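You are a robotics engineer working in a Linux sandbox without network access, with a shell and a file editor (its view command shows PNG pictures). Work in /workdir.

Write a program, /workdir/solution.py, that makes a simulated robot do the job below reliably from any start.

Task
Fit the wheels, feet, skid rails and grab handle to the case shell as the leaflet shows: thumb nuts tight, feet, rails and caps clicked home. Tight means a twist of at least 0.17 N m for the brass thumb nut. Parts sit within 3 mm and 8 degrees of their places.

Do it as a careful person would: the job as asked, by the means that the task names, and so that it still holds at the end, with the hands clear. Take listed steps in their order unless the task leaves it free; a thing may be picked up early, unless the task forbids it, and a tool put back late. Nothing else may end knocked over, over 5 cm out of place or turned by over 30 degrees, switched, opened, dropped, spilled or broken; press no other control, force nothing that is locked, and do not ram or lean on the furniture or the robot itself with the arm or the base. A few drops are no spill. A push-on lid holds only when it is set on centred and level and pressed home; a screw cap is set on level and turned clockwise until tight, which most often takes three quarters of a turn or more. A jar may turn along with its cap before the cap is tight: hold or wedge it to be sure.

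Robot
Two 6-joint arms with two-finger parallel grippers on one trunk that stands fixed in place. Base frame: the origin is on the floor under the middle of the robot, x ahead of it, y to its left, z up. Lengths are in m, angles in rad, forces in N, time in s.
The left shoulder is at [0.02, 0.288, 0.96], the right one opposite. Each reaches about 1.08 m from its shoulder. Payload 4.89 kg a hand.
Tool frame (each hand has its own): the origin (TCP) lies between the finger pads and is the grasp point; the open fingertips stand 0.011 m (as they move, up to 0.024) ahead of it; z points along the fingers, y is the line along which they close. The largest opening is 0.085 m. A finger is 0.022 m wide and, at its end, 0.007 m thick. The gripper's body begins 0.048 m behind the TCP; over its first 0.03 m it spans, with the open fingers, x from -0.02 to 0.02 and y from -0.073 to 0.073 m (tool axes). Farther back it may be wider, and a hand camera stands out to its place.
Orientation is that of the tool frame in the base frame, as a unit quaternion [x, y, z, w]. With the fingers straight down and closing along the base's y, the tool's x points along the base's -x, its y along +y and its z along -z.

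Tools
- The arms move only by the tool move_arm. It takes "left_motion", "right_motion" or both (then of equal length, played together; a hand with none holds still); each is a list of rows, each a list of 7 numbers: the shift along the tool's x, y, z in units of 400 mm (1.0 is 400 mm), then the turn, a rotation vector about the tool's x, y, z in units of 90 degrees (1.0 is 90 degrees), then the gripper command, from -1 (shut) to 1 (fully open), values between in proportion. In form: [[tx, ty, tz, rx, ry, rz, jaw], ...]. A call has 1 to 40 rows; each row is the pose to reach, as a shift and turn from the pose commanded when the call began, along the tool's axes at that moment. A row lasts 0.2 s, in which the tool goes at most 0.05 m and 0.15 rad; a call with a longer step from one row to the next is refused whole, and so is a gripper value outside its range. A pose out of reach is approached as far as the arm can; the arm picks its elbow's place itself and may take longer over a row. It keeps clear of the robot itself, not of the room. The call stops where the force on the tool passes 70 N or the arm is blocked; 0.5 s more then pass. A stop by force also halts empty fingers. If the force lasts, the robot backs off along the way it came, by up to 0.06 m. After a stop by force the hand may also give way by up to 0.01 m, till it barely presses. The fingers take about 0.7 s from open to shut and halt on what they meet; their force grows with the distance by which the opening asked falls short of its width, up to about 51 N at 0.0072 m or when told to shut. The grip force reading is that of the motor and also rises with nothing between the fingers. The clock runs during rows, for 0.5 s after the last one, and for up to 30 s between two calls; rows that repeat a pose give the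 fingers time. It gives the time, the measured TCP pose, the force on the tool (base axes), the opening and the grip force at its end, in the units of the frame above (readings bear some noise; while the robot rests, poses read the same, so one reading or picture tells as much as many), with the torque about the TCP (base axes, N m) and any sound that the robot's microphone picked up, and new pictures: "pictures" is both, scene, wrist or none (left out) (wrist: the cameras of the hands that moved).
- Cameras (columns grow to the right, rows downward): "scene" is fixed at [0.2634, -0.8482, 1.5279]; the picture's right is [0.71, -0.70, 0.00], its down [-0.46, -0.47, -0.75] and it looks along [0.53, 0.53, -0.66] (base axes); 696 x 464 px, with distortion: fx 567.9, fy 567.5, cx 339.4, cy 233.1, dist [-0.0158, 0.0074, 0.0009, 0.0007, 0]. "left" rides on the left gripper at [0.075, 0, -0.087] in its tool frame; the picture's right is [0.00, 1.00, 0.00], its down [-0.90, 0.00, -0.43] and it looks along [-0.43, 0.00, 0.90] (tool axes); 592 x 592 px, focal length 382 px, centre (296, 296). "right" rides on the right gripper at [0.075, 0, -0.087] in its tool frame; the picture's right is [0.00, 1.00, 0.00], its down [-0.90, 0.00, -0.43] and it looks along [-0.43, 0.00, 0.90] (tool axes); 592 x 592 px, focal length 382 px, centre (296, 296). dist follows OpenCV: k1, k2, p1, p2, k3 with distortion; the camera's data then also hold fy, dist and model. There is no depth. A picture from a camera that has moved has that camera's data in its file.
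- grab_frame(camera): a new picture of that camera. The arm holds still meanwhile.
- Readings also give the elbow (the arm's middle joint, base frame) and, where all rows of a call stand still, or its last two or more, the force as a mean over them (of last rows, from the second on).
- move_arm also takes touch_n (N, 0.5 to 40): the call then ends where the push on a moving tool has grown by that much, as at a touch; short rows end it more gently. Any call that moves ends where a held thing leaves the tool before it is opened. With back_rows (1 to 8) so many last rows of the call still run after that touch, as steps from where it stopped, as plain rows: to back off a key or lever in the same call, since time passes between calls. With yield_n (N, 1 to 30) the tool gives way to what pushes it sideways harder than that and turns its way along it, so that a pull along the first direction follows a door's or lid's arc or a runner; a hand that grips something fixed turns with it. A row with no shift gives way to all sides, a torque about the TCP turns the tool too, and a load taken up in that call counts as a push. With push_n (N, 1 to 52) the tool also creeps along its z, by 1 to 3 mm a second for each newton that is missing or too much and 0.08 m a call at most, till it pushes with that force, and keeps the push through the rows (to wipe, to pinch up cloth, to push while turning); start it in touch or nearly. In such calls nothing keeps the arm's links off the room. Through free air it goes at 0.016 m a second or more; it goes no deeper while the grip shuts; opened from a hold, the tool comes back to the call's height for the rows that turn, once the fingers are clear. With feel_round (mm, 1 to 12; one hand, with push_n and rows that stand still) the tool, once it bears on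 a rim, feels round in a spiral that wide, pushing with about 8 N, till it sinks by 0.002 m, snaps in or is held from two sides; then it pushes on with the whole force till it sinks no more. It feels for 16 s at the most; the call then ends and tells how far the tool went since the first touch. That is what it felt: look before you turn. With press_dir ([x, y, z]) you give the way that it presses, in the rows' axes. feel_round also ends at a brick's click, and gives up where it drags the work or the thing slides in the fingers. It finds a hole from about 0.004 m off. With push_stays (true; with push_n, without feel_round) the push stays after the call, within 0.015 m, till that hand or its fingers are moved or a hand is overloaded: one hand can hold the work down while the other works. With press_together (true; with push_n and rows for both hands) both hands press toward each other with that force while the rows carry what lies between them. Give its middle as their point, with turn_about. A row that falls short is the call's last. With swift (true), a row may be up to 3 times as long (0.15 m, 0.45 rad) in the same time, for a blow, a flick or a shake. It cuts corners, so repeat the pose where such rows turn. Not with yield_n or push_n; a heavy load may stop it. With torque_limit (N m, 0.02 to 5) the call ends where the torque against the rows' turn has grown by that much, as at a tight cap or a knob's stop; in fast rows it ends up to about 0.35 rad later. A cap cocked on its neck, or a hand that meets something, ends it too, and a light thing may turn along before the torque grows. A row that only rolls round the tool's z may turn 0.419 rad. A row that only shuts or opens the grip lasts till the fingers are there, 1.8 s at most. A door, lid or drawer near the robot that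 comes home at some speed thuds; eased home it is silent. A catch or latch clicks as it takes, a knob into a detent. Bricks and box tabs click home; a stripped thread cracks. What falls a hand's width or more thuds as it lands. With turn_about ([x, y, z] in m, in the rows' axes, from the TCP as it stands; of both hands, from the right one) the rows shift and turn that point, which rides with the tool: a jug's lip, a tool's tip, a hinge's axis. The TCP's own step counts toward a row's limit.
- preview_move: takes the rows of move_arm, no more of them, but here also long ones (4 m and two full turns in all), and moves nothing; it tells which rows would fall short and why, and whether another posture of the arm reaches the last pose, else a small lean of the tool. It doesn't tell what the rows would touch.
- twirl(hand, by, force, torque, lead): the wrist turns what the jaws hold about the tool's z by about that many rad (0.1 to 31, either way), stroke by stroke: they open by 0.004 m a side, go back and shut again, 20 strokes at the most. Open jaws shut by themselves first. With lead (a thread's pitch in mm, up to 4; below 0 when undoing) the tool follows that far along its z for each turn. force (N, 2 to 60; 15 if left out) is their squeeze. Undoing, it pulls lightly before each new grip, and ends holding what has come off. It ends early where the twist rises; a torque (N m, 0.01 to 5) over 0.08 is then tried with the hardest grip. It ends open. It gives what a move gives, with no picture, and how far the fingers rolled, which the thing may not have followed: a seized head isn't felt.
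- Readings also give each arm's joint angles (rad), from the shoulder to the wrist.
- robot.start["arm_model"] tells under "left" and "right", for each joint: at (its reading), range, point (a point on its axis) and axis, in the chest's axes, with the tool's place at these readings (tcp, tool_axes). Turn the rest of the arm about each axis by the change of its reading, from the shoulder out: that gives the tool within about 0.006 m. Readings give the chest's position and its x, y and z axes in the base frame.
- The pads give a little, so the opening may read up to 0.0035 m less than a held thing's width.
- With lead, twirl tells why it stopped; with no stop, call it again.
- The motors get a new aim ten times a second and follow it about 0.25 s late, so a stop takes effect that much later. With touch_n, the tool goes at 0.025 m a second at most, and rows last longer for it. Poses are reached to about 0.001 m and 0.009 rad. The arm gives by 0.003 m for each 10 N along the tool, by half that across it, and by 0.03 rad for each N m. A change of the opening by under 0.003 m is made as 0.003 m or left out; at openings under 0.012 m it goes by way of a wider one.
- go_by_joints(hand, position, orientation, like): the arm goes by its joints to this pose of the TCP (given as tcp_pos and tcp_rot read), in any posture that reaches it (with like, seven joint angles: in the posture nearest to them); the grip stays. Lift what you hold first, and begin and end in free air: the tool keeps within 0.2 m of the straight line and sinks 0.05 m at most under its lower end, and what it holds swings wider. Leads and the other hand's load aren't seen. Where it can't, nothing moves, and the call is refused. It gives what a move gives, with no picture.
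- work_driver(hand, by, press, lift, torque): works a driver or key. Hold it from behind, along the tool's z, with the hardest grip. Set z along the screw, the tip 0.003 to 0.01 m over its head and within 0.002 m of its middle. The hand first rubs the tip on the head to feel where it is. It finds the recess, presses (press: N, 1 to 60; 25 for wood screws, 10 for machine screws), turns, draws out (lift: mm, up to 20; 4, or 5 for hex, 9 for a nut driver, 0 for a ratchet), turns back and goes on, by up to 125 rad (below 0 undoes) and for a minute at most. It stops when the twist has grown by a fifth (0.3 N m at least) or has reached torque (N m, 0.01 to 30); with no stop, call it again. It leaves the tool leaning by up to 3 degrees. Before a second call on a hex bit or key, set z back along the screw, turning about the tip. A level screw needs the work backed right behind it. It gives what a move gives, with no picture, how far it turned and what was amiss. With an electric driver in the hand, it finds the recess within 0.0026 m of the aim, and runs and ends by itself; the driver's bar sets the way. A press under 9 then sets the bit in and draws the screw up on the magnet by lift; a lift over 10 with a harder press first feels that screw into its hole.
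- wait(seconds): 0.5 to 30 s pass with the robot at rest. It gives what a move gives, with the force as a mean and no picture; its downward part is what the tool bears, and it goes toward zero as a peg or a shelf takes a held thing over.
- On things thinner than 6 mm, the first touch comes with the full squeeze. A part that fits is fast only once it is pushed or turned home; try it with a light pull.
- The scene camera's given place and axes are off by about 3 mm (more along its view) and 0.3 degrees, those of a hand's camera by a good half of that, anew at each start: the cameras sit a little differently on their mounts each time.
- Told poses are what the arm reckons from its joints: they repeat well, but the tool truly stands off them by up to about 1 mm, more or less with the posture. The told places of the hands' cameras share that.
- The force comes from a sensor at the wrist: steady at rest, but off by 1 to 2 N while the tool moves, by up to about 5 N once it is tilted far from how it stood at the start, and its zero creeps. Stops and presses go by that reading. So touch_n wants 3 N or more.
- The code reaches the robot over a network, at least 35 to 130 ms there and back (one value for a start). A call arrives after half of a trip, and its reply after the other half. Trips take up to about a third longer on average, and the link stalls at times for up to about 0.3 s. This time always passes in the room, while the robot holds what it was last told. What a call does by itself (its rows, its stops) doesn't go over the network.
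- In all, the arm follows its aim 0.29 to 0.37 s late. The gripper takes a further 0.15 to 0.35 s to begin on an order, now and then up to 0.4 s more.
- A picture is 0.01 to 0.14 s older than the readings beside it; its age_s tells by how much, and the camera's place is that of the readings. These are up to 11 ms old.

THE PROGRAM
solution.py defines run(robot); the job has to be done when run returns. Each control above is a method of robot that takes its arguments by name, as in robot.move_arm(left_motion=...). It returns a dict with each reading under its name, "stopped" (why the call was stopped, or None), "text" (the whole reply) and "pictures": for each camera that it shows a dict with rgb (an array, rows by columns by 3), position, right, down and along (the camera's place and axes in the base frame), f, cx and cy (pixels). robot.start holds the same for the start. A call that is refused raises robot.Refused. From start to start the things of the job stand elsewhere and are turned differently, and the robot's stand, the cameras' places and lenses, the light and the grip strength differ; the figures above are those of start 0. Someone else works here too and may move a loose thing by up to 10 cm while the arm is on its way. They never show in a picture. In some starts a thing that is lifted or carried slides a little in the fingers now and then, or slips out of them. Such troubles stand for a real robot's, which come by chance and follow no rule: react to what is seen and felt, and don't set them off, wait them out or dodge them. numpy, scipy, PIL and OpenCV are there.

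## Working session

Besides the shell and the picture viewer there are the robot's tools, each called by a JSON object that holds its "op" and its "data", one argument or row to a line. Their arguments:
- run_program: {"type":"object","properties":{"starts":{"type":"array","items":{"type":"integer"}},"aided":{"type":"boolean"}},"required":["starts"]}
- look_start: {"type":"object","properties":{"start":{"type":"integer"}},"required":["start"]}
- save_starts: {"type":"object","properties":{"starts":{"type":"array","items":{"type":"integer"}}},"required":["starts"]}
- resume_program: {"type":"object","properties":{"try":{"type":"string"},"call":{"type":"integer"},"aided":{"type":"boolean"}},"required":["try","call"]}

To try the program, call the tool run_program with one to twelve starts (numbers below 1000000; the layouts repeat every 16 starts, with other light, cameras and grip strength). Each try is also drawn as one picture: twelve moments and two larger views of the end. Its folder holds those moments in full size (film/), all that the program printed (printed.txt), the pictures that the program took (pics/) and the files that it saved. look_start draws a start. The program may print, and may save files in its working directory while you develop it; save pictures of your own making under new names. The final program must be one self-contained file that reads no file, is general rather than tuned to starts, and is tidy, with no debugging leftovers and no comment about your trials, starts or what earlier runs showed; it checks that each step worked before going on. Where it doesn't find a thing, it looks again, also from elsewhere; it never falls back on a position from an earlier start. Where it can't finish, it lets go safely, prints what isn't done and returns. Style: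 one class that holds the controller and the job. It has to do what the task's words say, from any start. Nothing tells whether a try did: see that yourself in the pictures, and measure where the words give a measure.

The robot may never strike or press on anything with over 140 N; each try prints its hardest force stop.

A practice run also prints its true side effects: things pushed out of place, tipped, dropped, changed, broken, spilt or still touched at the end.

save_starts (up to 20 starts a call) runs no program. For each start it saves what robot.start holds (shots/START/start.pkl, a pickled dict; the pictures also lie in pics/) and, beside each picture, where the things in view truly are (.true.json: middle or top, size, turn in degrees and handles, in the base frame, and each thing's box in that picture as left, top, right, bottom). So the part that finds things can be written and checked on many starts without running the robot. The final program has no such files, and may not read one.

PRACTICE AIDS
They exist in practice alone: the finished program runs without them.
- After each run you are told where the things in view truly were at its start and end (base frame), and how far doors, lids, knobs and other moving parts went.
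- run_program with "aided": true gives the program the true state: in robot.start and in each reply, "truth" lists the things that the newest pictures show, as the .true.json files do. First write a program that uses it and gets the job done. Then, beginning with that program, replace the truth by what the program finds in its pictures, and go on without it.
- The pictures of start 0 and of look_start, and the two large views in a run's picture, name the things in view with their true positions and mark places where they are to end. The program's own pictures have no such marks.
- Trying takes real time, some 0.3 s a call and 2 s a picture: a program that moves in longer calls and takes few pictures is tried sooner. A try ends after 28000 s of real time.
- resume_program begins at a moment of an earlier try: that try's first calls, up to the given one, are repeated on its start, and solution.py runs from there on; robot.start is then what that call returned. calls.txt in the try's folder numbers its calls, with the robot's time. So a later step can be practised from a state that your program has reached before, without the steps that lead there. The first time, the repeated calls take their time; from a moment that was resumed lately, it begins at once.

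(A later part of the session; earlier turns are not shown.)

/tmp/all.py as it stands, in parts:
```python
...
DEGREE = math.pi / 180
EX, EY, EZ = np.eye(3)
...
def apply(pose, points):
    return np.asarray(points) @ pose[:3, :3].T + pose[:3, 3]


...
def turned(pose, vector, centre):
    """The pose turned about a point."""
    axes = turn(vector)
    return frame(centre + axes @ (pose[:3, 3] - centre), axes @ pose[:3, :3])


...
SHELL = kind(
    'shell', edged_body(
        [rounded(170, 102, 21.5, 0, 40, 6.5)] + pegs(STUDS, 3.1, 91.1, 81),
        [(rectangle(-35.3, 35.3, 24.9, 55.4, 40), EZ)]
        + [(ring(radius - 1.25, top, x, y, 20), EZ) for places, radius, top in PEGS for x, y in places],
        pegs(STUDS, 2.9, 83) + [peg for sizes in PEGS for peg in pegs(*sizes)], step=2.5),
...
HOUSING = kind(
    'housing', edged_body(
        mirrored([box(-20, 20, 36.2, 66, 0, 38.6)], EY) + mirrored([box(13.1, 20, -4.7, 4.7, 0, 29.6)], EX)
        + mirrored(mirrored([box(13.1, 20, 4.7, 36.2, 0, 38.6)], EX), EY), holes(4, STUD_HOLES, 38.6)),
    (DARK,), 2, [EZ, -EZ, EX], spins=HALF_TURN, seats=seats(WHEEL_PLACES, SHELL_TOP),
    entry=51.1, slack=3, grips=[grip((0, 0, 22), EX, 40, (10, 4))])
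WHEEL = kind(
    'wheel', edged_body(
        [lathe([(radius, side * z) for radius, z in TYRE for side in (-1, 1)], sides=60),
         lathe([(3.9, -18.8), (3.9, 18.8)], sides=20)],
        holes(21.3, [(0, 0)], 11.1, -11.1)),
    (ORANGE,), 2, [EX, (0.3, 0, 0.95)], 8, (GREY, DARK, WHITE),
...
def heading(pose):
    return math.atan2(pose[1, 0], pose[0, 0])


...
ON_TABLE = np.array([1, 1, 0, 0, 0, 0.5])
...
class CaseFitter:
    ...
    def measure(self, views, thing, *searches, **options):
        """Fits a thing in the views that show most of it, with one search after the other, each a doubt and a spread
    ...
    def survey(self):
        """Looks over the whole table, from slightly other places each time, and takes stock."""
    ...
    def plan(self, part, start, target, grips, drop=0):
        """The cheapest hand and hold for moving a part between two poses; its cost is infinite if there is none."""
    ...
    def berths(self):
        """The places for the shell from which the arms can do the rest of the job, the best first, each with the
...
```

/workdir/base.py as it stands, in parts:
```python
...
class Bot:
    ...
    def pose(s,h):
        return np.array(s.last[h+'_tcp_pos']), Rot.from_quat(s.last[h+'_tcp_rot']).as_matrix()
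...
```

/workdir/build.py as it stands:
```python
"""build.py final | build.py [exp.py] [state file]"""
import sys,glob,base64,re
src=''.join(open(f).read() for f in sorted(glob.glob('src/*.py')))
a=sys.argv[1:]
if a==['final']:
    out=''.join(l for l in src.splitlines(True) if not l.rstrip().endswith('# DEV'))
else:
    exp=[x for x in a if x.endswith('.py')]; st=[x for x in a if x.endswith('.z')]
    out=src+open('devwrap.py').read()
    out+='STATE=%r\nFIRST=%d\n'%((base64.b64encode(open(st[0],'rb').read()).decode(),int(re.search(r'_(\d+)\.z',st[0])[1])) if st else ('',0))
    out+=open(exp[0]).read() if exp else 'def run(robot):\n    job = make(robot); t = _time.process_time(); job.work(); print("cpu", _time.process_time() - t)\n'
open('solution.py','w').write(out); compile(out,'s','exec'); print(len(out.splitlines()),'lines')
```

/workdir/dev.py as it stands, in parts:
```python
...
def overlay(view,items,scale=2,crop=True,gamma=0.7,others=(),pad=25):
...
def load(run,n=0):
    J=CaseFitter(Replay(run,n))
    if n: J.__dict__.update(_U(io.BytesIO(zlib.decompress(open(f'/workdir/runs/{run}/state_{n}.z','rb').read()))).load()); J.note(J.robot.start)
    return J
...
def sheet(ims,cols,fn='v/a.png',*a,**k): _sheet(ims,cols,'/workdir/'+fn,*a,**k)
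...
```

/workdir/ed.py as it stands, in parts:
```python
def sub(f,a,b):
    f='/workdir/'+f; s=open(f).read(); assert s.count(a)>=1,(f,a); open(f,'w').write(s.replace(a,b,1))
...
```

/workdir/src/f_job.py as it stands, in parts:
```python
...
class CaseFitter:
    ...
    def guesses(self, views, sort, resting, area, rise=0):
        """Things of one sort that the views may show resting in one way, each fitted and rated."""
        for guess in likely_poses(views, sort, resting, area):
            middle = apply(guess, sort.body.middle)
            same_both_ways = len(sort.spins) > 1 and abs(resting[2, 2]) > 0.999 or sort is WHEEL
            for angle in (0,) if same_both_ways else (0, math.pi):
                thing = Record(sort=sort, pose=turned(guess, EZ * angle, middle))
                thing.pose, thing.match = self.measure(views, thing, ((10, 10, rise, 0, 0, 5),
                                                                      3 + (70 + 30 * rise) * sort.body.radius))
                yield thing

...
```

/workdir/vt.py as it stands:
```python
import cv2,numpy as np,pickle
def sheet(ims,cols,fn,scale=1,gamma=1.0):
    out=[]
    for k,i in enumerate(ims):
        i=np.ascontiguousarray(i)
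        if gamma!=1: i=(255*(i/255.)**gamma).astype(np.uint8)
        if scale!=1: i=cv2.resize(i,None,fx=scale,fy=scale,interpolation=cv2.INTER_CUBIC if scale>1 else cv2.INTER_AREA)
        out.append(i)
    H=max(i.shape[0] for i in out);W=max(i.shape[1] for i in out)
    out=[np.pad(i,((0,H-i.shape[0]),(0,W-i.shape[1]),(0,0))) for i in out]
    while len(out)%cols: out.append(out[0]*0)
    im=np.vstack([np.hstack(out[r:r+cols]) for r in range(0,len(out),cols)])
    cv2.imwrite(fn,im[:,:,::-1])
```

```bash
cd /workdir && cat dev.py cal.py ed.py; ls runs
```

```text
import os; os.environ['OPENBLAS_NUM_THREADS']='1'
import glob,pickle,time,json,sys
sys.path.insert(0,'/workdir')
from vt import sheet
_src=''.join(open(f).read() for f in sorted(glob.glob('/workdir/src/*.py')))
open('/tmp/all.py','w').write(_src)
exec(compile(_src,'/tmp/all.py','exec'))
np.set_printoptions(precision=3,suppress=True,linewidth=160)
PAL=np.array([(255,0,255),(120,160,255),(0,0,0),(128,128,128),(255,255,255),(0,150,150),(255,0,0),(255,128,0),(255,255,0),(160,110,60)],np.uint8)
def overlay(view,items,scale=2,crop=True,gamma=0.7,others=(),pad=25):
    W=[project(view,apply(p,b.points[visible_edges(view,b,p,others)])) for b,p in items]
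    W=np.vstack(W+[np.zeros((0,2))])
    lo,hi=np.array([0,0]),np.array([592,592])
    if crop and len(W): lo=np.maximum(W.min(0)-pad,0).astype(int);hi=np.minimum(W.max(0)+pad,592).astype(int)
    im=(255*(view.rgb[lo[1]:hi[1],lo[0]:hi[0]]/255.)**gamma).astype(np.uint8)
    im=cv2.resize(im,None,fx=scale,fy=scale,interpolation=cv2.INTER_CUBIC)
    for w in W:
        p=((w-lo+.5)*scale-.5).round().astype(int)
        if 0<=p[0]<im.shape[1] and 0<=p[1]<im.shape[0]: im[p[1]:p[1]+(scale>1.5)+1,p[0]:p[0]+(scale>1.5)+1]=(0,255,0)
    return im
def rawview(c,opening=0.085,gain=None):
    cam=camera_pose(c); a=math.asin(0.43)
    mount=frame(CAMERA,np.array([[0,1,0],[-math.cos(a),0,-math.sin(a)],[-math.sin(a),0,math.cos(a)]]).T)
    v=Record(pose=cam,f=c['f'],centre=np.array([c['cx']-.5,c['cy']-.5]),rgb=c['rgb'],image=GAMMA[c['rgb']],tool=cam@inverse(mount),gripper=gripper_body(round(opening/MM)))
    v.labels=colour_labels(v.rgb,np.ones(3) if gain is None else gain); v.labels[grown(silhouette(v,v.gripper,v.tool),4)>0]=0
    return v
exec(open('/workdir/devwrap.py').read())
@lru_cache(None)
def calls(run):
    out={}
    with open(f'/workdir/runs/{run}/calls.pkl','rb') as f:
        while True:
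            try: n,name,kw,r=pickle.load(f)
            except EOFError: break
            out[n]=(name,kw,r)
    return out
@lru_cache(None)
def _picmap(run):
    c=calls(run); m={}
    for h in HANDS:
        ns=[n for n in sorted(c) if c[n][0]!='start' and h in c[n][2]['pictures']]
        fs=sorted(glob.glob(f'/workdir/runs/{run}/pics/*_{h}.png'),key=lambda f:int(os.path.basename(f).split('_')[0]))
        m.update({(n,h):f for n,f in zip(ns[::-1],fs[::-1])})
    return m
def picfile(run,n,h): return _picmap(run)[n,h]
def pic(run,n,h): return np.ascontiguousarray(cv2.imread(picfile(run,n,h))[:,:,::-1])
class Replay:
    class Refused(Exception): pass
    class End(BaseException): pass
    def __init__(s,run,first=0):
        s.run=run; s.c=calls(run); s.n=first; s.start=s.c[first][2] if first in s.c else s.c[0][2]; s.t=0
    def __getattr__(s,name):
        def call(**kw):
            s.n+=1
            if s.n not in s.c: raise s.End()
            nm,_,r=s.c[s.n]; assert nm==name,(s.n,nm,name); r=dict(r); s.t=r.get('time',0)
            r['pictures']={h:dict(p,rgb=pic(s.run,s.n,h)) for h,p in r['pictures'].items()}
            return r
        return call
def load(run,n=0):
    J=CaseFitter(Replay(run,n))
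    if n: J.__dict__.update(_U(io.BytesIO(zlib.decompress(open(f'/workdir/runs/{run}/state_{n}.z','rb').read()))).load()); J.note(J.robot.start)
    return J
def viewof(J,run,n):
    r=calls(run)[n][2]; h=list(r['pictures'])[0]; keep=J.robot
    J.robot=Replay(run,n-1); J.move=lambda *a,**k: J.note(J.robot.move_arm()); v=J.look(h); del J.move; J.robot=keep
    return v
def fits(run):
    out=[]
    with open(f'/workdir/runs/{run}/fits.pkl','rb') as f:
        while True:
            try: out.append(pickle.load(f))
            except EOFError: return out
def hmap(J):
    im=np.clip((J.heights()-TABLE)*1800+40*J.table,0,255).astype(np.uint8); return np.dstack([im]*3)[::-1,::-1]
os.chdir('/tmp')
_sheet=sheet
def sheet(ims,cols,fn='v/a.png',*a,**k): _sheet(ims,cols,'/workdir/'+fn,*a,**k)
def fitsheet(run,lo=0,hi=10**9,cols=4,scale=1.0,tags=None,crop=0):
    by={}
    for n,tag,name,h,W,pose,start,cam in fits(run):
        if lo<=n<=hi and (tags is None or tag in tags): by.setdefault((n,h),[]).append((tag,name,W))
    ims=[]
    for (n,h),L in by.items():
        try: im=pic(run,n,h)
        except KeyError: continue
        im=(255*(im/255.)**0.7).astype(np.uint8); lo_=np.zeros(2)
        if crop:
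            c=L[-1][2].mean(0); lo_=np.clip(c-crop/2,0,592-crop).astype(int); im=im[lo_[1]:lo_[1]+crop,lo_[0]:lo_[0]+crop]
        im=cv2.resize(im,None,fx=scale,fy=scale,interpolation=cv2.INTER_CUBIC if scale>1 else cv2.INTER_AREA)
        for k,(tag,name,W) in enumerate(L):
            for p in ((W-lo_+.5)*scale-.5).round().astype(int):
                if 0<=p[0]<im.shape[1] and 0<=p[1]<im.shape[0]: im[p[1],p[0]]=[(0,255,0),(255,0,255),(255,255,0)][k%3]
        cv2.putText(im,f"{n} "+','.join(f'{t} {m}' for t,m,_ in L)[:50],(3,14),0,0.45,(255,0,0),1)
        ims.append(im)
    sheet(ims,cols)
def picsheet(run,ns,cols=4,scale=1.0,gamma=0.7):
    ims=[]
    for n in ns:
        for h in calls(run)[n][2]['pictures']:
            im=pic(run,n,h).copy(); cv2.putText(im,f'{n} {h}',(3,20),0,0.7,(255,0,0),2); ims.append(im)
    sheet(ims,cols,scale=scale,gamma=gamma)
SORTS=_SORTS
def stateat(R,n):
    ns=sorted(int(f.split('_')[-1][:-2]) for f in glob.glob(f'/workdir/runs/{R}/state_*.z'))
    return load(R,min([k for k in ns if k>=n]+[ns[-1]]))
from dev import *
def bundle(items, make, p0, prior, iters=(4,3,2,1.5,1.5,1.5), step=0.2):
    """items: (view, pose, screens, doubt6, use) ; make(params)->list of (body, boost, key)"""
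    names=list(p0); p=np.array([p0[k] for k in names],float); poses=[it[1] for it in items]; tw=np.zeros((len(items),6))
    for spread in iters:
        base=make(dict(zip(names,p))); D=[]
        for i in range(len(p)):
            q=p.copy(); q[i]+=step; D.append(make(dict(zip(names,q))))
        from scipy.spatial import cKDTree
        B=[]
        for b,(body,boost,key) in enumerate(base):
            Bk=[]
            for d in D:
                o=d[b][0]; T=cKDTree(np.c_[o.points/MM,o.tangents**2*2]); j=T.query(np.c_[body.points/MM,body.tangents**2*2])[1]
                Bk.append((o.points[j]-body.points)/step)
            B.append(np.stack(Bk,-1))
        N=np.diag(1/np.array([prior.get(k,1.) for k in names])**2); g=-N@(p-np.array([p0[k] for k in names])); keep=[]
        for n,((v,start,screens,doubt,use),pose) in enumerate(zip(items,poses)):
            A=[];y=[]
            for (body,boost,key),Bk in zip(base,B):
                if not use(key): continue
                idx=visible_edges(v,body,pose,list(screens)+[(o,pose,-0.15*MM) for o,_,_ in base if o is not body])
                if len(idx)<5: continue
                pts,sl,off,st=edge_offsets(v,body,pose,idx,spread)
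                w=np.minimum(st*boost/18,1)**2*body.weights[idx]/(1+(off/(0.4*spread))**2)**2
                s=np.sqrt(w*min(1,30/max(w.sum(),1)))/(0.25*spread)
                A.append(np.c_[sl,np.cross(pts-pose[:3,3],sl),np.einsum('ni,ij,njk->nk',sl,pose[:3,:3],Bk[idx])]*s[:,None]); y.append(off*s)
            if not A: keep.append(None); continue
            A=np.vstack(A);y=np.concatenate(y); S=np.diag(1/(np.array(doubt)*np.repeat([MM,DEGREE],3))**2)
            H=A.T@A; H[:6,:6]+=S; b=A.T@y; b[:6]-=S@tw[n]; Hi=np.linalg.inv(H[:6,:6])
            N+=H[6:,6:]-H[6:,:6]@Hi@H[:6,6:]; g+=b[6:]-H[6:,:6]@Hi@b[:6]; keep.append((Hi,H[:6,6:],b[:6]))
        dp=np.linalg.solve(N,g); p+=dp
        for n,k in enumerate(keep):
            if k: tw[n]+=k[0]@(k[2]-k[1]@dp); poses[n]=twisted(items[n][1],tw[n],np.eye(3),items[n][1][:3,3])
    sd=np.sqrt(np.diag(np.linalg.inv(N)))
    print('  '.join(f'{k}={a:.2f}±{s:.2f}' for k,a,s in zip(names,p,sd))); print('twist mean',tw.mean(0)*1000,'sd',tw.std(0)*1000)
    return dict(zip(names,p)),poses
def shell_items(runs):
    items=[]
    for R in runs:
        done=set()
        for n,tag,name,h,W,pose,start,cam in fits(R):
            if name=='shell' and n not in done:
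                done.add(n); J=stateat(R,n); v=viewof(J,R,n); J.shell.pose=pose
                pose,m=J.measure([v],J.shell,(2*ON_TABLE,6),(10*ON_TABLE,30))
                if m<0.85: continue
                J.shell.pose=pose; sc=J.screens(J.shell)
                sc=[(o.sort.body,o.pose,0.5*MM) for o in J.things() if o is not J.shell and o.sort is not HOUSING]+[(HOUSING.body,o.pose,-0.5*MM) for o in J.fitted if o.sort is HOUSING]
                sc+=[(SORTS[f[2]].body,f[5],MM) for f in fits(R) if f[0]==n and f[1]=='in hand']
                ok=sum(o.sort is HOUSING for o in J.fitted)>0 and not any(o.sort is KEEPER for o in J.fitted) and not any(f[0]==n and f[1]=='in hand' and f[2]=='housing' for f in fits(R))
                items.append((v,pose,sc,(3,3,0.6,0.08,0.08,1),(lambda ok: lambda key: key!='stud' or ok)(ok)))
    return items
def part_items(runs,name,tags=('gripped','seen','in hand'),lo=0,hi=10**9):
    items=[]
    for R in runs:
        for n,tag,nm,h,W,pose,start,cam in fits(R):
            if nm==name and tag in tags and lo<=n<=hi:
                J=stateat(R,n); v=viewof(J,R,n); b=SORTS[name].body
                pose,e=fit_pose([v],b,pose,(1,1,4,0.5,0.5,1) if tag=='in hand' else (1,1,0.5,0.1,0.1,1),spread=12)
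                items.append((v,pose,[],(3,3,3,2,2,2) if tag=='in hand' else (3,3,0.6,0.1,0.1,2),lambda k:True))
    return items
def sub(f,a,b):
    f='/workdir/'+f; s=open(f).read(); assert s.count(a)>=1,(f,a); open(f,'w').write(s.replace(a,b,1))
def between(f,a,b,new):
    f='/workdir/'+f; s=open(f).read(); i=s.index(a); j=s.index(b,i+1) if b else len(s); open(f,'w').write(s[:i]+new+s[j:])
def add(f,new): open('/workdir/'+f,'a').write(new)
002_start1
003_start0
004_start0
005_start3
006_start16
006_start17
006_start18
006_start19
007_start0
008_start3
009_start3
010_start19
011_start19
012_start19
013_start19
```

View /workdir/start0/pics/000_scene.png

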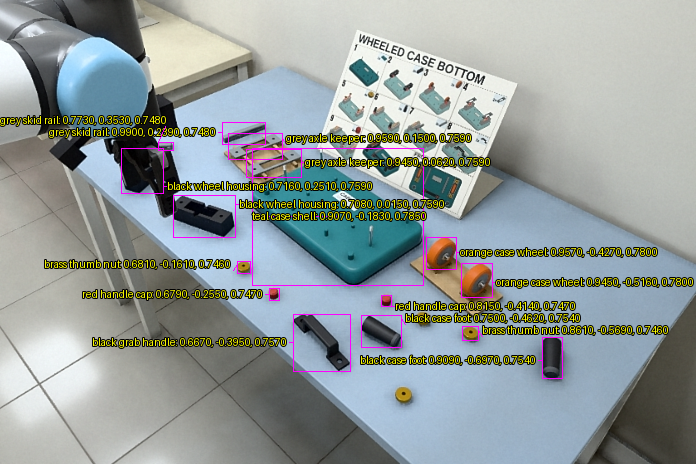

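```bash
cd /workdir && cat > t.py <<'E'
from dev import *
J=load('010_start19')
t=time.time()
J.search=lambda v: setattr(J,'views',v)
J.survey()
print(time.time()-t)
for c in J.candidates: print(c.sort.name, round(c.match,2), (apply(c.pose,c.sort.body.middle)*1000).round(1), round(math.degrees(heading(c.pose))))
views=J.views
for c in J.candidates:
    if c.sort is WHEEL:
        p,m=J.measure(views,c,(3*ON_TABLE,6)); print(m,J.last_fit[4:])
        ims=[overlay(v,[(WHEEL.body,p)],3) for v in J.last_fit[0]]
        if m<0.6 and m>0.3: sheet(ims,3)
E
python t.py
```

```text
[12 50s] mount [-1.57  0.5  -0.16 -0.09 -0.21  2.77 -1.01  0.15 -0.45 -0.1   1.73 -1.04] per view [0.2  0.16 0.16 0.51 0.58 0.44]
[12 50s] missing [('wheel', 1)]
    shell        0.87 up  1.00 [ 806.1 -114.   785.6] -86.7
    wheel rack   0.00 up  1.00 [ 874.3 -395.2  746. ] 87.9
    keeper rack  0.00 up  1.00 [893.  172.  748.5] 90.0
    foot         0.88 up -0.06 [ 975.3 -200.2  753.9] -106.1
    cap          0.89 up  1.00 [ 753.3 -325.3  747.5] 0.7
    thumb nut    0.85 up  1.00 [ 782.  -566.5  746. ] 0.2
    rail         0.85 up  1.00 [950.9 336.  747.8] 63.7
    thumb nut    0.82 up  1.00 [ 709.8 -344.6  746. ] 0.7
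    foot         0.81 up -0.06 [1030.  -542.5  753.9] -52.2
    wheel        0.84 up  0.00 [ 877.  -350.6  780. ] 88.7
    thumb nut    0.82 up  1.00 [ 652.2 -374.3  746. ] 0.7
    keeper       0.87 up  1.00 [893.7 217.3 759.4] 89.3
    handle       0.76 up  1.00 [ 752.1 -441.8  756.8] 135.0
    keeper       0.83 up  1.00 [892.7 127.3 759.4] 89.4
    housing      0.85 up  1.00 [712.3 222.2 759.3] 77.9
    housing      0.83 up  1.00 [722.9 142.  759.3] 94.2
    cap          0.88 up  1.00 [ 652.6 -315.   747.5] 0.2
    rail         0.84 up  1.00 [734.7 348.3 747.9] 32.6
    thumb nut    0.72 up  1.00 [ 718.  -546.7  746. ] -1.8
10.3207266330719
housing 0.34 [672.2 176.4 759.3] 6
housing 0.83 [722.9 142.  759.3] 94
housing 0.85 [712.3 222.2 759.3] 78
handle 0.76 [ 752.1 -441.8  756.8] 135
handle 0.29 [776.4 185.  756.7] 97
handle 0.37 [ 955.7 -212.6  756.8] 49
keeper 0.87 [893.7 217.3 759.4] 89
keeper 0.83 [892.7 127.3 759.4] 89
keeper 0.38 [941.6 173.7 759.4] 0
keeper 0.34 [831.  171.2 759.4] 10
rail 0.84 [734.7 348.3 747.9] 33
rail 0.85 [950.9 336.  747.8] 64
rail 0.46 [758.4 309.7 747.9] 32
rail 0.5 [712.4 381.8 747.8] 36
foot 0.81 [1030.  -542.5  753.9] -52
foot 0.62 [1027.8 -539.3  753.9] 131
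foot 0.88 [ 975.3 -200.2  753.9] -106
foot 0.64 [ 973.7 -198.4  753.9] 72
foot 0.39 [1042.2 -562.2  753.9] -46
foot 0.27 [1043.8 -561.2  753.9] 137
foot 0.3 [ 992.9 -183.3  753.9] -9
foot 0.28 [ 993.5 -182.   753.9] 173
wheel 0.53 [ 867.7 -440.1  780. ] -49
wheel 0.84 [ 877.  -350.6  780. ] 89
wheel 0.29 [ 852.  -344.2  780. ] -142
wheel 0.29 [ 890.  -432.6  780. ] 179
thumb nut 0.85 [ 782.  -566.5  746. ] 0
thumb nut 0.82 [ 709.8 -344.6  746. ] 1
thumb nut 0.82 [ 652.2 -374.3  746. ] 1
thumb nut 0.72 [ 718.  -546.7  746. ] -2
cap 0.89 [ 753.3 -325.3  747.5] 1
cap 0.88 [ 652.6 -315.   747.5] 0
0.5361082301636884 (np.float64(0.32673716772510014), np.float64(0.7454792926022766))
0.8372824151005337 (np.float64(0.7291468468629462), np.float64(0.9454179833381212))
0.28321839466433973 (np.float64(0.23971185703662962), np.float64(0.32672493229204985))
0.2972085535344561 (np.float64(0.2090486479224507), np.float64(0.38536845914646145))
```

```bash
cd /workdir && python - <<'E'
from ed import *
sub('src/f_job.py',"""            same_both_ways = len(sort.spins) > 1 and abs(resting[2, 2]) > 0.999 or sort is WHEEL
            for angle in (0,) if same_both_ways else (0, math.pi):
                thing = Record(sort=sort, pose=turned(guess, EZ * angle, middle))
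""","""            same_both_ways = sort is not SHELL and abs(resting[2, 2]) > 0.999
            for angle in range(0, 180, 30) if sort is WHEEL else (0,) if same_both_ways else (0, 180):
                thing = Record(sort=sort, pose=turned(guess, EZ * angle * DEGREE, middle))
""")
E
cat > t.py <<'E'
from dev import *
for R in ('010_start19','006_start16','006_start17','006_start18'):
  try:
    J=load(R)
    t=time.time()
    J.search=lambda v: setattr(J,'views',v); J.dev_things=lambda:None
    J.survey()
    print(time.time()-t)
    for k,s in enumerate(HOUSING.seats):
        p=[p for p in J.loose if p.sort is HOUSING][0]; J.loose=[q for q in J.loose if q is not p]; p.seat=s; J.fitted.append(p)
    t=time.time(); B=J.berths(); print('berths',time.time()-t, J.shell.pose[:2,3], math.degrees(heading(J.shell.pose)))
    for b in B[:4]: print(b.pose[:2,3], round(math.degrees(heading(b.pose))), round(b.cost,2), b.moves, [p.sort.name for p in b.blockers], J.plan(J.shell,J.shell.pose,b.pose,SHELL.grips).cost)
  except BaseException as e: traceback.print_exc()
E
python t.py
```

```text
[12 50s] mount [-1.56  0.51 -0.15 -0.09 -0.25  2.82 -0.98  0.14 -0.45 -0.09  1.65 -0.98] per view [0.2  0.17 0.17 0.5  0.56 0.46]
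[12 50s] missing []
12.25233268737793
berths 0.2318732738494873 [ 0.81 -0.11] -86.67061446752365
[ 0.73 -0.11] -87 3.97 True ['cap'] 0.1000010248426883
[ 0.75 -0.11] -87 4.81 True ['cap'] 0.10000116170715628
[ 0.77 -0.11] -87 5.31 True [] 0.1000013320022048
[ 0.79 -0.11] -87 5.39 True [] 0.10000153006182626Traceback (most recent call last):
  File "/workdir/t.py", line 4, in <module>
    J=load(R)
  File "/workdir/dev.py", line 61, in load
    J=CaseFitter(Replay(run,n))
                 ~~~~~~^^^^^^^
  File "/workdir/dev.py", line 51, in __init__
    s.run=run; s.c=calls(run); s.n=first; s.start=s.c[first][2] if first in s.c else s.c[0][2]; s.t=0
                   ~~~~~^^^^^
  File "/workdir/dev.py", line 31, in calls
    with open(f'/workdir/runs/{run}/calls.pkl','rb') as f:
         ~~~~^^^^^^^^^^^^^^^^^^^^^^^^^^^^^^^^^^^^^^^
FileNotFoundError: [Errno 2] No such file or directory: '/workdir/runs/006_start16/calls.pkl'
Traceback (most recent call last):
  File "/workdir/t.py", line 4, in <module>
    J=load(R)
  File "/workdir/dev.py", line 61, in load
    J=CaseFitter(Replay(run,n))
                 ~~~~~~^^^^^^^
  File "/workdir/dev.py", line 51, in __init__
    s.run=run; s.c=calls(run); s.n=first; s.start=s.c[first][2] if first in s.c else s.c[0][2]; s.t=0
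                   ~~~~~^^^^^
  File "/workdir/dev.py", line 31, in calls
    with open(f'/workdir/runs/{run}/calls.pkl','rb') as f:
         ~~~~^^^^^^^^^^^^^^^^^^^^^^^^^^^^^^^^^^^^^^^
FileNotFoundError: [Errno 2] No such file or directory: '/workdir/runs/006_start17/calls.pkl'
Traceback (most recent call last):
  File "/workdir/t.py", line 4, in <module>
    J=load(R)
  File "/workdir/dev.py", line 61, in load
    J=CaseFitter(Replay(run,n))
                 ~~~~~~^^^^^^^
  File "/workdir/dev.py", line 51, in __init__
    s.run=run; s.c=calls(run); s.n=first; s.start=s.c[first][2] if first in s.c else s.c[0][2]; s.t=0
                   ~~~~~^^^^^
  File "/workdir/dev.py", line 31, in calls
    with open(f'/workdir/runs/{run}/calls.pkl','rb') as f:
         ~~~~^^^^^^^^^^^^^^^^^^^^^^^^^^^^^^^^^^^^^^^
FileNotFoundError: [Errno 2] No such file or directory: '/workdir/runs/006_start18/calls.pkl'
```

```bash
cd /workdir && python build.py
```

```text
1540 lines
```

{"op": "run_program", "data": {
  "starts": [19]
}}

```text
start 19: the program ran to its end; ended at 686 s after 180 calls; force stops 0; side effects: tr nut2 is still touched; picture: runs/014_start19/film.png
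truly, at the start (base frame, m): teal case shell middle [0.807, -0.113, 0.785], turned -87.0 degrees; black wheel housing middle [0.723, 0.142, 0.759], turned -86.0 degrees; orange case wheel middle [0.878, -0.349, 0.78], turned 178.0 degrees; grey axle keeper middle [0.894, 0.218, 0.759], turned -90.0 degrees; black wheel housing middle [0.713, 0.222, 0.759], turned -102.0 degrees; orange case wheel middle [0.875, -0.439, 0.78], turned 178.0 degrees; grey axle keeper middle [0.893, 0.128, 0.759], turned -90.0 degrees; black grab handle middle [0.753, -0.44, 0.757], turned 135.0 degrees; black case foot middle [0.976, -0.199, 0.754], turned -106.0 degrees; grey skid rail middle [0.95, 0.337, 0.748], turned -116.0 degrees; red handle cap middle [0.654, -0.314, 0.747], turned 74.0 degrees; black case foot middle [1.03, -0.54, 0.754], turned -53.0 degrees; grey skid rail middle [0.734, 0.349, 0.748], turned 33.0 degrees; red handle cap middle [0.754, -0.324, 0.747], turned -115.0 degrees; brass thumb nut middle [0.783, -0.565, 0.746], turned -18.0 degrees; brass thumb nut middle [0.719, -0.545, 0.746], turned -30.0 degrees
truly, at the end (base frame, m): teal case shell middle [0.726, -0.136, 0.785], turned -101.0 degrees; black wheel housing middle [0.727, -0.274, 0.799], turned -101.0 degrees; orange case wheel middle [0.728, -0.275, 0.814], turned 169.0 degrees; grey axle keeper middle [0.779, -0.008, 0.821], turned -101.0 degrees; black wheel housing middle [0.78, -0.009, 0.799], turned -101.0 degrees; orange case wheel middle [0.78, -0.009, 0.814], turned 169.0 degrees; grey axle keeper middle [0.727, -0.274, 0.821], turned -101.0 degrees; black grab handle middle [0.753, -0.44, 0.757], turned 135.0 degrees; black case foot middle [0.976, -0.199, 0.754], turned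 -106.0 degrees; grey skid rail middle [0.95, 0.337, 0.748], turned -116.0 degrees; red handle cap middle [0.654, -0.314, 0.747], turned 74.0 degrees; black case foot middle [1.03, -0.54, 0.754], turned -53.0 degrees; grey skid rail middle [0.734, 0.349, 0.748], turned 33.0 degrees; red handle cap middle [0.754, -0.324, 0.747], turned -115.0 degrees; brass thumb nut middle [0.783, -0.565, 0.746], turned -18.0 degrees; brass thumb nut middle [0.719, -0.545, 0.746], turned -30.0 degrees
1s] plan thumb nut right 0.1 lean 0.0
[146 562s] seen thumb nut e0.73 c0.87 [ 0.46 -0.12 -0.  ] [-0.   -0.   -0.14] 
[149 569s] gripped thumb nut e0.93 c0.97 [ 0.03 -0.55  0.29] [-0.11  0.24  0.02] open 24.9
[150 572s] in hand thumb nut e0.93 c0.95 [-0.19 -0.31  0.13] [-0.1  -0.27 -0.  ] open 24.9
[150 572s] shell shell e0.37 c0.72 [-0.32  1.27  0.  ] [-0.   -0.   -0.67] 
Setback: the shell is not where it was
[152 579s] in hand thumb nut e0.87 c0.94 [ 0.43 -0.57  0.08] [0.16 0.37 0.01] open 24.9
[154 584s] set down thumb nut [ 0.7  -0.64  0.74] [0. 0. 1.] 0.506
[168 639s] missing [('cap', 1)]
[173 663s] identify cap [ 0.75 -0.32  0.75] [0.] [(np.float64(0.51), [-0.0, -0.0, 1.0]), (np.float64(0.48), [-0.0, 0.0, -1.0]), (np.float64(0.37), [0.96, 0.21, -0.16]), (np.float64(0.36), [0.99, -0.1, 0.14])]
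    shell        0.69 up  1.00 [ 729.6 -112.7  785.6] -101.3
    housing      0.85 up  1.00 [783.4  14.7 799.3] 78.7
    housing      0.83 up  1.00 [ 730.4 -251.1  799.3] 78.7
    wheel        0.82 up  0.00 [ 730.4 -251.1  813.5] 168.7
    wheel        0.82 up  0.00 [783.4  14.7 813.5] -11.3
    keeper       0.87 up  1.00 [783.4  14.7 821. ] 78.7
    keeper       0.83 up  1.00 [ 730.4 -251.1  821. ] -101.3
    thumb nut    0.83 up  1.00 [ 781.5 -261.3  829.6] -176.3
    wheel rack   0.00 up  1.00 [ 874.  -395.3  746. ] 88.5
    keeper rack  0.00 up  1.00 [893.9 172.  748.5] 89.2
    foot         0.84 up -0.06 [ 975.4 -199.7  753.9] -106.2
    thumb nut    0.84 up  1.00 [ 782.  -565.7  746. ] 0.2
    foot         0.82 up -0.06 [1029.9 -541.9  753.9] -52.4
    handle       0.72 up  1.00 [ 751.9 -441.1  756.8] 134.9
    rail         0.82 up  1.00 [734.9 348.5 747.9] 32.9
    rail         0.86 up  1.00 [950.9 336.  747.9] 63.6
    cap          0.63 up  1.00 [ 652.8 -315.   747.5] 2.5
    thumb nut    0.73 up  1.00 [ 718.  -546.1  746. ] -3.0
    thumb nut    0.83 up  1.00 [ 695.5 -640.   746. ] 150.0
[173 663s] ===== survey
[173 663s] berth [ 0.73 -0.11] -101.29 0.287 []
[173 663s] plan thumb nut right 0.103 lean 0.0
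[174 671s] seen thumb nut e0.73 c0.88 [0.52 0.57 0.  ] [ 0.   -0.    0.01] 
[177 677s] gripped thumb nut e0.93 c0.98 [-0.4  -0.71  0.55] [-0.04  0.03  0.02] open 24.9
[178 682s] in hand thumb nut e0.85 c0.97 [-0.05 -0.36  0.05] [-0.03  0.03  0.02] open 24.9
[178 682s] shell shell e0.44 c0.81 [0.29 0.17 0.  ] [-0.   -0.   -0.35] 
Setback: the shell is not where it was
Setback: no room for the thumb nut
Setback: no room for the thumb nut
cpu 53.126745735
```

```bash
cd /workdir && cut -c1-330 runs/014_start19/printed.txt | head -210
```

```text
[12 51s] mount [-1.48  0.76 -0.07  0.13 -0.51  2.38 -0.92  0.13 -0.38 -0.34  1.67 -1.34] per view [0.2  0.18 0.19 0.52 0.59 0.52]
[12 51s] missing [('wheel', 2)]
[16 81s] identify wheel [ 0.87 -0.44  0.79] [0.01] [(np.float64(0.82), [1.0, -0.0, 0.0]), (np.float64(0.82), [1.0, 0.06, -0.0]), (np.float64(0.55), [1.0, 0.01, -0.06]), (np.float64(0.44), [0.39, -0.11, 0.91]), (np.float64(0.43), [0.4, 0.05, 0.92]), (np.float64(0.36), [0.3, -0.03, 0.95])]
[20 104s] identify wheel [ 0.88 -0.35  0.79] [0.01] [(np.float64(0.82), [1.0, -0.0, 0.0]), (np.float64(0.82), [1.0, 0.09, 0.0]), (np.float64(0.6), [1.0, -0.03, -0.04]), (np.float64(0.41), [0.35, 0.02, 0.94]), (np.float64(0.41), [0.34, 0.21, 0.92]), (np.float64(0.38), [0.24, 0.11, 0.96])]
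    shell        0.87 up  1.00 [ 806.2 -114.   785.6] -86.7
    wheel rack   0.00 up  1.00 [ 874.1 -395.9  746. ] 88.7
    keeper rack  0.00 up  1.00 [893.4 172.6 748.5] 89.3
    foot         0.88 up -0.06 [ 975.4 -200.2  753.9] -106.3
    thumb nut    0.85 up  1.00 [ 782.1 -566.4  746. ] 0.0
    cap          0.88 up  1.00 [ 753.4 -325.4  747.5] 0.2
    thumb nut    0.83 up  1.00 [ 709.9 -344.6  746. ] 0.8
    foot         0.80 up -0.06 [1030.1 -542.4  753.9] -52.2
    thumb nut    0.83 up  1.00 [ 652.3 -374.2  746. ] 0.1
    handle       0.76 up  1.00 [ 752.2 -441.8  756.7] 135.1
    keeper       0.87 up  1.00 [893.7 217.3 759.4] 89.4
    rail         0.84 up  1.00 [734.7 348.3 747.9] 32.6
    rail         0.86 up  1.00 [950.8 335.9 747.8] 63.6
    keeper       0.83 up  1.00 [892.8 127.3 759.4] 89.4
    cap          0.88 up  1.00 [ 652.6 -315.   747.5] 2.3
    housing      0.83 up  1.00 [723.  142.  759.3] 94.2
    housing      0.85 up  1.00 [712.4 222.2 759.3] 77.9
    thumb nut    0.72 up  1.00 [ 718.1 -546.7  746. ] -2.9
    wheel        0.82 up  0.00 [ 874.3 -439.8  779.8] 98.5
    wheel        0.82 up  0.00 [ 876.9 -349.8  779.7] 94.9
[20 104s] ===== survey
[20 104s] plan housing left 0.102 lean 0.0
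[23 125s] seen housing e0.84 c0.86 [ 0.73  0.03 -0.  ] [0.   0.   0.02] 
[26 132s] gripped housing e0.62 c0.72 [ 0.16 -0.06 -0.1 ] [ 0.01 -0.13  0.08] open 40.0
[27 137s] in hand housing e0.76 c0.97 [-0.29 -0.06  0.21] [-0.04  0.04 -0.09] open 40.0
[27 137s] shell shell e0.85 c1.00 [1.21 0.38 0.  ] [ 0. -0. -0.] 
[27 137s]    6dof [-0.12  0.19 -0.  ] 0.468
[29 141s] in hand housing e0.77 c0.92 [ 0.16 -0.07 -0.17] [ 0.11 -0.02  0.04] open 40.0
[29 141s] shell shell e0.80 c1.00 [ 0.37 -0.    0.  ] [ 0.   -0.    0.06] 
[29 141s]    6dof [-0.01  0.11 -0.  ] 0.552
[31 144s] off [-0.32  0.77 53.14]
[32 148s] down housing None [0.45 0.27 0.14]
[35 153s] shell shell e0.86 c1.00 [-0.35 -0.53  0.  ] [ 0.  -0.  -0.1] 
[35 153s]    6dof [-0.1  0.  -0. ] 0.301
[35 153s] fitted housing e0.84 c0.85 [ 0.16  0.27 -0.3 ] [ 0.03 -0.11  0.13] 
[35 153s] ===== housing
[35 153s] plan housing right 0.102 lean 0.0
[37 170s] seen housing e0.75 c0.71 [-0.52 -0.62  0.  ] [-0. -0. -0.] 
[40 177s] gripped housing e0.53 c0.68 [ 0.35 -0.8   0.25] [-0.12 -0.06  0.15] open 40.0
[41 182s] in hand housing e0.71 c0.87 [ 0.14 -0.25  0.02] [-0.03 -0.14  0.01] open 40.0
[41 182s] shell shell e0.88 c1.00 [-0.69  0.62  0.  ] [-0.  -0.   0.2] 
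[41 182s]    6dof [-0.18 -0.05 -0.  ] 0.358
[43 187s] in hand housing e0.72 c0.89 [ 0.11 -0.49 -0.3 ] [-0.02  0.02  0.04] open 40.0
[43 187s] shell shell e0.91 c1.00 [ 0.2  -0.16  0.  ] [-0.   -0.   -0.01] 
[43 187s]    6dof [-0.01  0.   -0.  ] 0.197
[45 189s] off [-0.18  0.71 53.37]
[46 194s] down housing stopped in row 19 TOUCH [ 0.19 -0.25  0.07]
[49 200s] shell shell e0.90 c1.00 [0.03 0.27 0.  ] [-0.    0.    0.02] 
[49 200s]    6dof [-0.04 -0.   -0.  ] 0.17
[49 200s] fitted housing e0.71 c0.79 [ 0.23 -0.09 -0.05] [ 0.12  0.11 -0.04] 
[49 200s] ===== housing
[49 200s] berth [ 0.73 -0.11] -96.602 1.996 []
[50 204s] seen shell e0.89 c1.00 [-0.19 -0.8  -0.  ] [-0.    0.   -0.03] 
[53 212s] gripped shell e0.90 c1.00 [0.12 0.65 0.25] [-0.08 -0.1   0.11] open 40.0
[54 217s] slid None
[57 225s] shell shell e0.88 c1.00 [ 1.97 -0.72  0.  ] [-0.    0.   -0.84] 
[57 225s]    6dof [-0.02 -0.02 -0.  ] 0.124
[57 225s] berth [ 0.73 -0.11] -98.26 0.889 []
[57 225s] plan wheel right 0.1 lean 0.0
[58 230s] seen wheel e0.90 c0.99 [ 0.2 -0.1  0. ] [-0.    0.   -0.16] 
[61 237s] gripped wheel e0.86 c0.99 [-0.4  -0.61  1.07] [ 0.26  0.05 -0.15] open 22.1
[62 241s] in hand wheel e0.83 c0.99 [-0.06 -0.14 -7.97] [-0.28  2.25 -0.08] open 22.1
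[62 241s] shell shell e0.88 c1.00 [0.59 0.76 0.  ] [-0.   -0.    0.02] 
[62 241s]    6dof [-0.19  0.04 -0.  ] 0.53
[64 245s] in hand wheel e0.87 c0.99 [-0.27  0.14 -0.16] [-0.02  0.19  0.24] open 22.1
[64 245s] shell shell e0.91 c1.00 [-0.21  0.09  0.  ] [-0.    0.   -0.02] 
[64 245s]    6dof [ 0.    0.01 -0.  ] 0.012
[66 247s] off [ 0.44 -0.08 11.13]
[67 249s] down wheel stopped in row 5 TOUCH [-0.16  0.07  2.13]
[70 254s] shell shell e0.91 c1.00 [ 0.02 -0.31  0.  ] [-0.   -0.    0.01] 
[70 254s]    6dof [-0.05  0.01 -0.  ] 0.107
[70 254s] fitted wheel e0.88 c0.99 [0.29 0.24 2.62] [-0.18 -0.11  0.55] 
[70 254s] ===== wheel
[70 254s] plan wheel right 0.103 lean 0.0
[71 259s] seen wheel e0.92 c0.99 [ 0.05 -0.26  0.  ] [-0.    0.   -0.06] 
[74 266s] gripped wheel e0.94 c1.00 [-0.68 -0.63  1.27] [ 0.7  -0.11 -0.04] open 22.1
[75 271s] in hand wheel e0.92 c1.00 [-0.28 -0.21  0.24] [ 0.1   0.14 -0.12] open 22.1
[75 271s] shell shell e0.87 c1.00 [ 0.04 -1.03  0.  ] [ 0.   -0.   -0.05] 
[75 271s]    6dof [-0.16  0.01 -0.  ] 0.61
[77 275s] in hand wheel e0.94 c0.99 [-0.15  0.03  0.47] [0.01 0.14 0.08] open 22.1
[77 275s] shell shell e0.84 c1.00 [ 0.07 -0.12  0.  ] [ 0.   -0.    0.02] 
[77 275s]    6dof [-0.17  0.02 -0.  ] 0.536
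[79 278s] off [ 0.01 -0.49 10.98]
[80 280s] down wheel stopped in row 5 TOUCH [ 0.18 -0.64  2.07]
[83 284s] shell shell e0.86 c1.00 [ 0.29 -0.08  0.  ] [ 0.   -0.    0.01] 
[83 284s]    6dof [-0.21  0.06 -0.  ] 0.587
[83 284s] fitted wheel e0.86 c0.99 [ 0.55 -0.84  2.38] [ 0.05  0.37 -0.06] 
[83 284s] ===== wheel
[83 284s] plan keeper left 0.2 lean 0.0
[85 300s] seen keeper e0.79 c0.92 [ 0.25  0.55 -0.  ] [-0.   -0.    0.02] 
[88 306s] gripped keeper e0.83 c0.86 [ 0.37 -0.2  -0.36] [-0.11 -0.41 -0.1 ] open 40.0
[89 310s] in hand keeper e0.84 c0.85 [ 0.5  -0.06  0.45] [0.03 0.14 0.09] open 40.0
[89 310s] shell shell e0.92 c1.00 [1.39 0.94 0.  ] [ 0.   -0.   -0.03] 
[89 310s]    6dof [-0.02  0.01 -0.  ] 0.274
[91 315s] in hand keeper e0.83 c0.84 [-0.42  0.08 -0.09] [-0.14  0.04 -0.02] open 40.0
[91 315s] shell shell e0.79 c1.00 [ 0.19 -0.2   0.  ] [ 0.   -0.    0.02] 
[91 315s]    6dof [-0.21  0.1  -0.  ] 0.543
[93 317s] off [ 0.46  0.48 15.01]
[94 319s] down keeper None [-0.22 -0.24  3.31]
[97 323s] shell shell e0.92 c0.99 [0.07 0.06 0.  ] [ 0. -0.  0.] 
[97 323s]    6dof [-0.03  0.03 -0.  ] 0.201
[97 323s] fitted keeper e0.90 c0.87 [-0.33 -0.27 -0.24] [-0.13 -0.23  0.1 ] 
[97 323s] ===== keeper
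[97 323s] plan keeper left 1.135 lean 15.0
[98 327s] seen keeper e0.86 c0.96 [ 0.68  0.58 -0.  ] [-0.    0.   -0.03] 
[101 334s] gripped keeper e0.79 c0.84 [ 0.1  -0.42 -0.33] [-0.13 -0.21 -0.08] open 40.0
[102 339s] in hand keeper e0.83 c0.79 [-0.    0.22  0.45] [-0.01  0.01  0.16] open 40.0
[102 339s] shell shell e0.88 c1.00 [ 0.66  0.83 -0.  ] [0.   0.   0.09] 
[102 339s]    6dof [ 0.11 -0.03  0.  ] 0.154
[104 343s] in hand keeper e0.89 c0.53 [-0.17  0.13 -0.18] [-0.03  0.13  0.03] open 40.0
[104 343s] shell shell e0.82 c1.00 [-0.39  0.1  -0.  ] [0.   0.   0.01] 
[104 343s]    6dof [0.31 0.02 0.  ] 0.005
[106 346s] off [ 0.58 -0.45 14.54]
[107 347s] down keeper None [-0.79  0.5   4.1 ]
[110 352s] shell shell e0.90 c1.00 [-0.11  0.06 -0.  ] [ 0.    0.   -0.05] 
[110 352s]    6dof [ 0.1  -0.01  0.  ] -0.004
[110 352s] fitted keeper e0.91 c0.80 [-0.37  0.09  0.14] [-0.19  0.07  0.08] 
[110 352s] ===== keeper
[110 352s] plan thumb nut right 0.1 lean 0.0
[113 369s] seen thumb nut e0.73 c0.87 [ 0.41  0.38 -0.  ] [-0.   -0.   -0.03] 
[116 376s] gripped thumb nut e0.93 c0.98 [-0.37 -1.16  0.38] [-0.04  0.05  0.08] open 23.5
[117 380s] in hand thumb nut e0.92 c0.92 [ 0.32  0.06 -0.08] [-0.07  0.12  0.02] open 23.5
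[117 380s] shell shell e0.88 c0.99 [-1.62 -0.8   0.  ] [-0.    0.    0.14] 
[117 380s]    6dof [ 0.07 -0.04 -0.  ] 0.158
[119 384s] in hand thumb nut e0.91 c0.96 [ 0.13 -0.02  0.14] [-0.04  0.24  0.01] open 23.5
[119 384s] shell shell e0.87 c0.99 [0.11 0.18 0.  ] [-0.   -0.    0.02] 
[119 384s]    6dof [ 0.01 -0.06 -0.  ] 0.285
[121 386s] off [0.55 0.1  9.23]
[122 388s] down thumb nut stopped in row 3 TOUCH [ 0.4  -0.    6.23]
[122 388s] ===== nut down
  [124] twirl: fingers rolled: 6.301 | strokes: 4
[124 419s] twirl None [0.0, -0.05, 0.0] 0.036 [0.38 0.46 5.33]
[125 420s] nut thumb nut e0.83 c0.91 [-0.32 -0.12  5.51] [-0.  0. -0.] 
  [126] twirl: fingers rolled: 6.301 | strokes: 4
[126 451s] twirl None [-0.01, -0.05, 0.01] 0.036 [ 0.15 -0.89  5.23]
[127 452s] nut thumb nut e0.66 c0.94 [-1.77 -2.18  2.98] [ 0. -0. -0.] 
  [128] twirl: fingers rolled: 2.618 | strokes: 2 | stopped: the grip shut on nothing
[128 493s] twirl the grip shut on nothing [0.02, -0.08, 0.0] 0.0 [-0.77 -2.55  4.73]
[129 495s] nut thumb nut e0.15 c0.00 [-0.28  0.65  0.1 ] [-0. -0.  0.] 
[132 500s] shell shell e0.22 c0.77 [-1.98 -0.55 -0.  ] [ 0.   -0.    0.96] 
Setback: the shell is not where it was
[144 551s] missing []
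    shell        0.62 up  1.00 [ 729.7 -112.8  785.5] -100.6
    housing      0.85 up  1.00 [782.   15.3 799.3] 79.4
    housing      0.83 up  1.00 [ 732.3 -251.2  799.3] 79.4
    wheel        0.82 up  0.00 [ 732.3 -251.2  813.5] 169.4
    wheel        0.82 up  0.00 [782.   15.3 813.5] -10.6
    keeper       0.87 up  1.00 [782.   15.3 821. ] 79.4
    keeper       0.83 up  1.00 [ 732.3 -251.2  821. ] -100.6
    thumb nut    0.83 up  1.00 [ 783.5 -260.7  829.6] -175.6
    wheel rack   0.00 up  1.00 [ 874.2 -395.3  746. ] 88.4
    keeper rack  0.00 up  1.00 [893.  172.  748.5] 90.0
    foot         0.83 up -0.06 [ 975.  -200.2  753.9] -106.3
    thumb nut    0.83 up  1.00 [ 781.8 -565.8  746. ] 0.1
    cap          0.76 up  1.00 [ 753.2 -324.7  747.5] 0.0
    foot         0.82 up -0.06 [1029.5 -542.   753.9] -52.6
    thumb nut    0.80 up  1.00 [ 652.2 -373.9  746. ] 0.1
    handle       0.75 up  1.00 [ 752.  -441.3  756.8] 135.0
    rail         0.79 up  1.00 [735.2 348.2 747.9] 31.9
    rail         0.83 up  1.00 [950.9 336.2 747.8] 63.7
    cap          0.71 up  1.00 [ 652.6 -314.2  747.5] 2.5
    thumb nut    0.66 up  1.00 [ 717.9 -546.1  746. ] -2.6
[144 551s] ===== survey
[144 551s] plan thumb nut right 0.1 lean 0.0
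[146 562s] seen thumb nut e0.73 c0.87 [ 0.46 -0.12 -0.  ] [-0.   -0.   -0.14] 
[149 569s] gripped thumb nut e0.93 c0.97 [ 0.03 -0.55  0.29] [-0.11  0.24  0.02] open 24.9
[150 572s] in hand thumb nut e0.93 c0.95 [-0.19 -0.31  0.13] [-0.1  -0.27 -0.  ] open 24.9
[150 572s] shell shell e0.37 c0.72 [-0.32  1.27  0.  ] [-0.   -0.   -0.67] 
Setback: the shell is not where it was
[152 579s] in hand thumb nut e0.87 c0.94 [ 0.43 -0.57  0.08] [0.16 0.37 0.01] open 24.9
[154 584s] set down thumb nut [ 0.7  -0.64  0.74] [0. 0. 1.] 0.506
[168 639s] missing [('cap', 1)]
[173 663s] identify cap [ 0.75 -0.32  0.75] [0.] [(np.float64(0.51), [-0.0, -0.0, 1.0]), (np.float64(0.48), [-0.0, 0.0, -1.0]), (np.float64(0.37), [0.96, 0.21, -0.16]), (np.float64(0.36), [0.99, -0.1, 0.14])]
    shell        0.69 up  1.00 [ 729.6 -112.7  785.6] -101.3
    housing      0.85 up  1.00 [783.4  14.7 799.3] 78.7
    housing      0.83 up  1.00 [ 730.4 -251.1  799.3] 78.7
    wheel        0.82 up  0.00 [ 730.4 -251.1  813.5] 168.7
    wheel        0.82 up  0.00 [783.4  14.7 813.5] -11.3
    keeper       0.87 up  1.00 [783.4  14.7 821. ] 78.7
    keeper       0.83 up  1.00 [ 730.4 -251.1  821. ] -101.3
    thumb nut    0.83 up  1.00 [ 781.5 -261.3  829.6] -176.3
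    wheel rack   0.00 up  1.00 [ 874.  -395.3  746. ] 88.5
    keeper rack  0.00 up  1.00 [893.9 172.  748.5] 89.2
    foot         0.84 up -0.06 [ 975.4 -199.7  753.9] -106.2
    thumb nut    0.84 up  1.00 [ 782.  -565.7  746. ] 0.2
    foot         0.82 up -0.06 [1029.9 -541.9  753.9] -52.4
    handle       0.72 up  1.00 [ 751.9 -441.1  756.8] 134.9
    rail         0.82 up  1.00 [734.9 348.5 747.9] 32.9
    rail         0.86 up  1.00 [950.9 336.  747.9] 63.6
    cap          0.63 up  1.00 [ 652.8 -315.   747.5] 2.5
    thumb nut    0.73 up  1.00 [ 718.  -546.1  746. ] -3.0
    thumb nut    0.83 up  1.00 [ 695.5 -640.   746. ] 150.0
[173 663s] ===== survey
[173 663s] berth [ 0.73 -0.11] -101.29 0.287 []
[173 663s] plan thumb nut right 0.103 lean 0.0
[174 671s] seen thumb nut e0.73 c0.88 [0.52 0.57 0.  ] [ 0.   -0.    0.01] 
[177 677s] gripped thumb nut e0.93 c0.98 [-0.4  -0.71  0.55] [-0.04  0.03  0.02] open 24.9
[178 682s] in hand thumb nut e0.85 c0.97 [-0.05 -0.36  0.05] [-0.03  0.03  0.02] open 24.9
[178 682s] shell shell e0.44 c0.81 [0.29 0.17 0.  ] [-0.   -0.   -0.35] 
Setback: the shell is not where it was
Setback: no room for the thumb nut
Setback: no room for the thumb nut
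cpu 53.126745735
```

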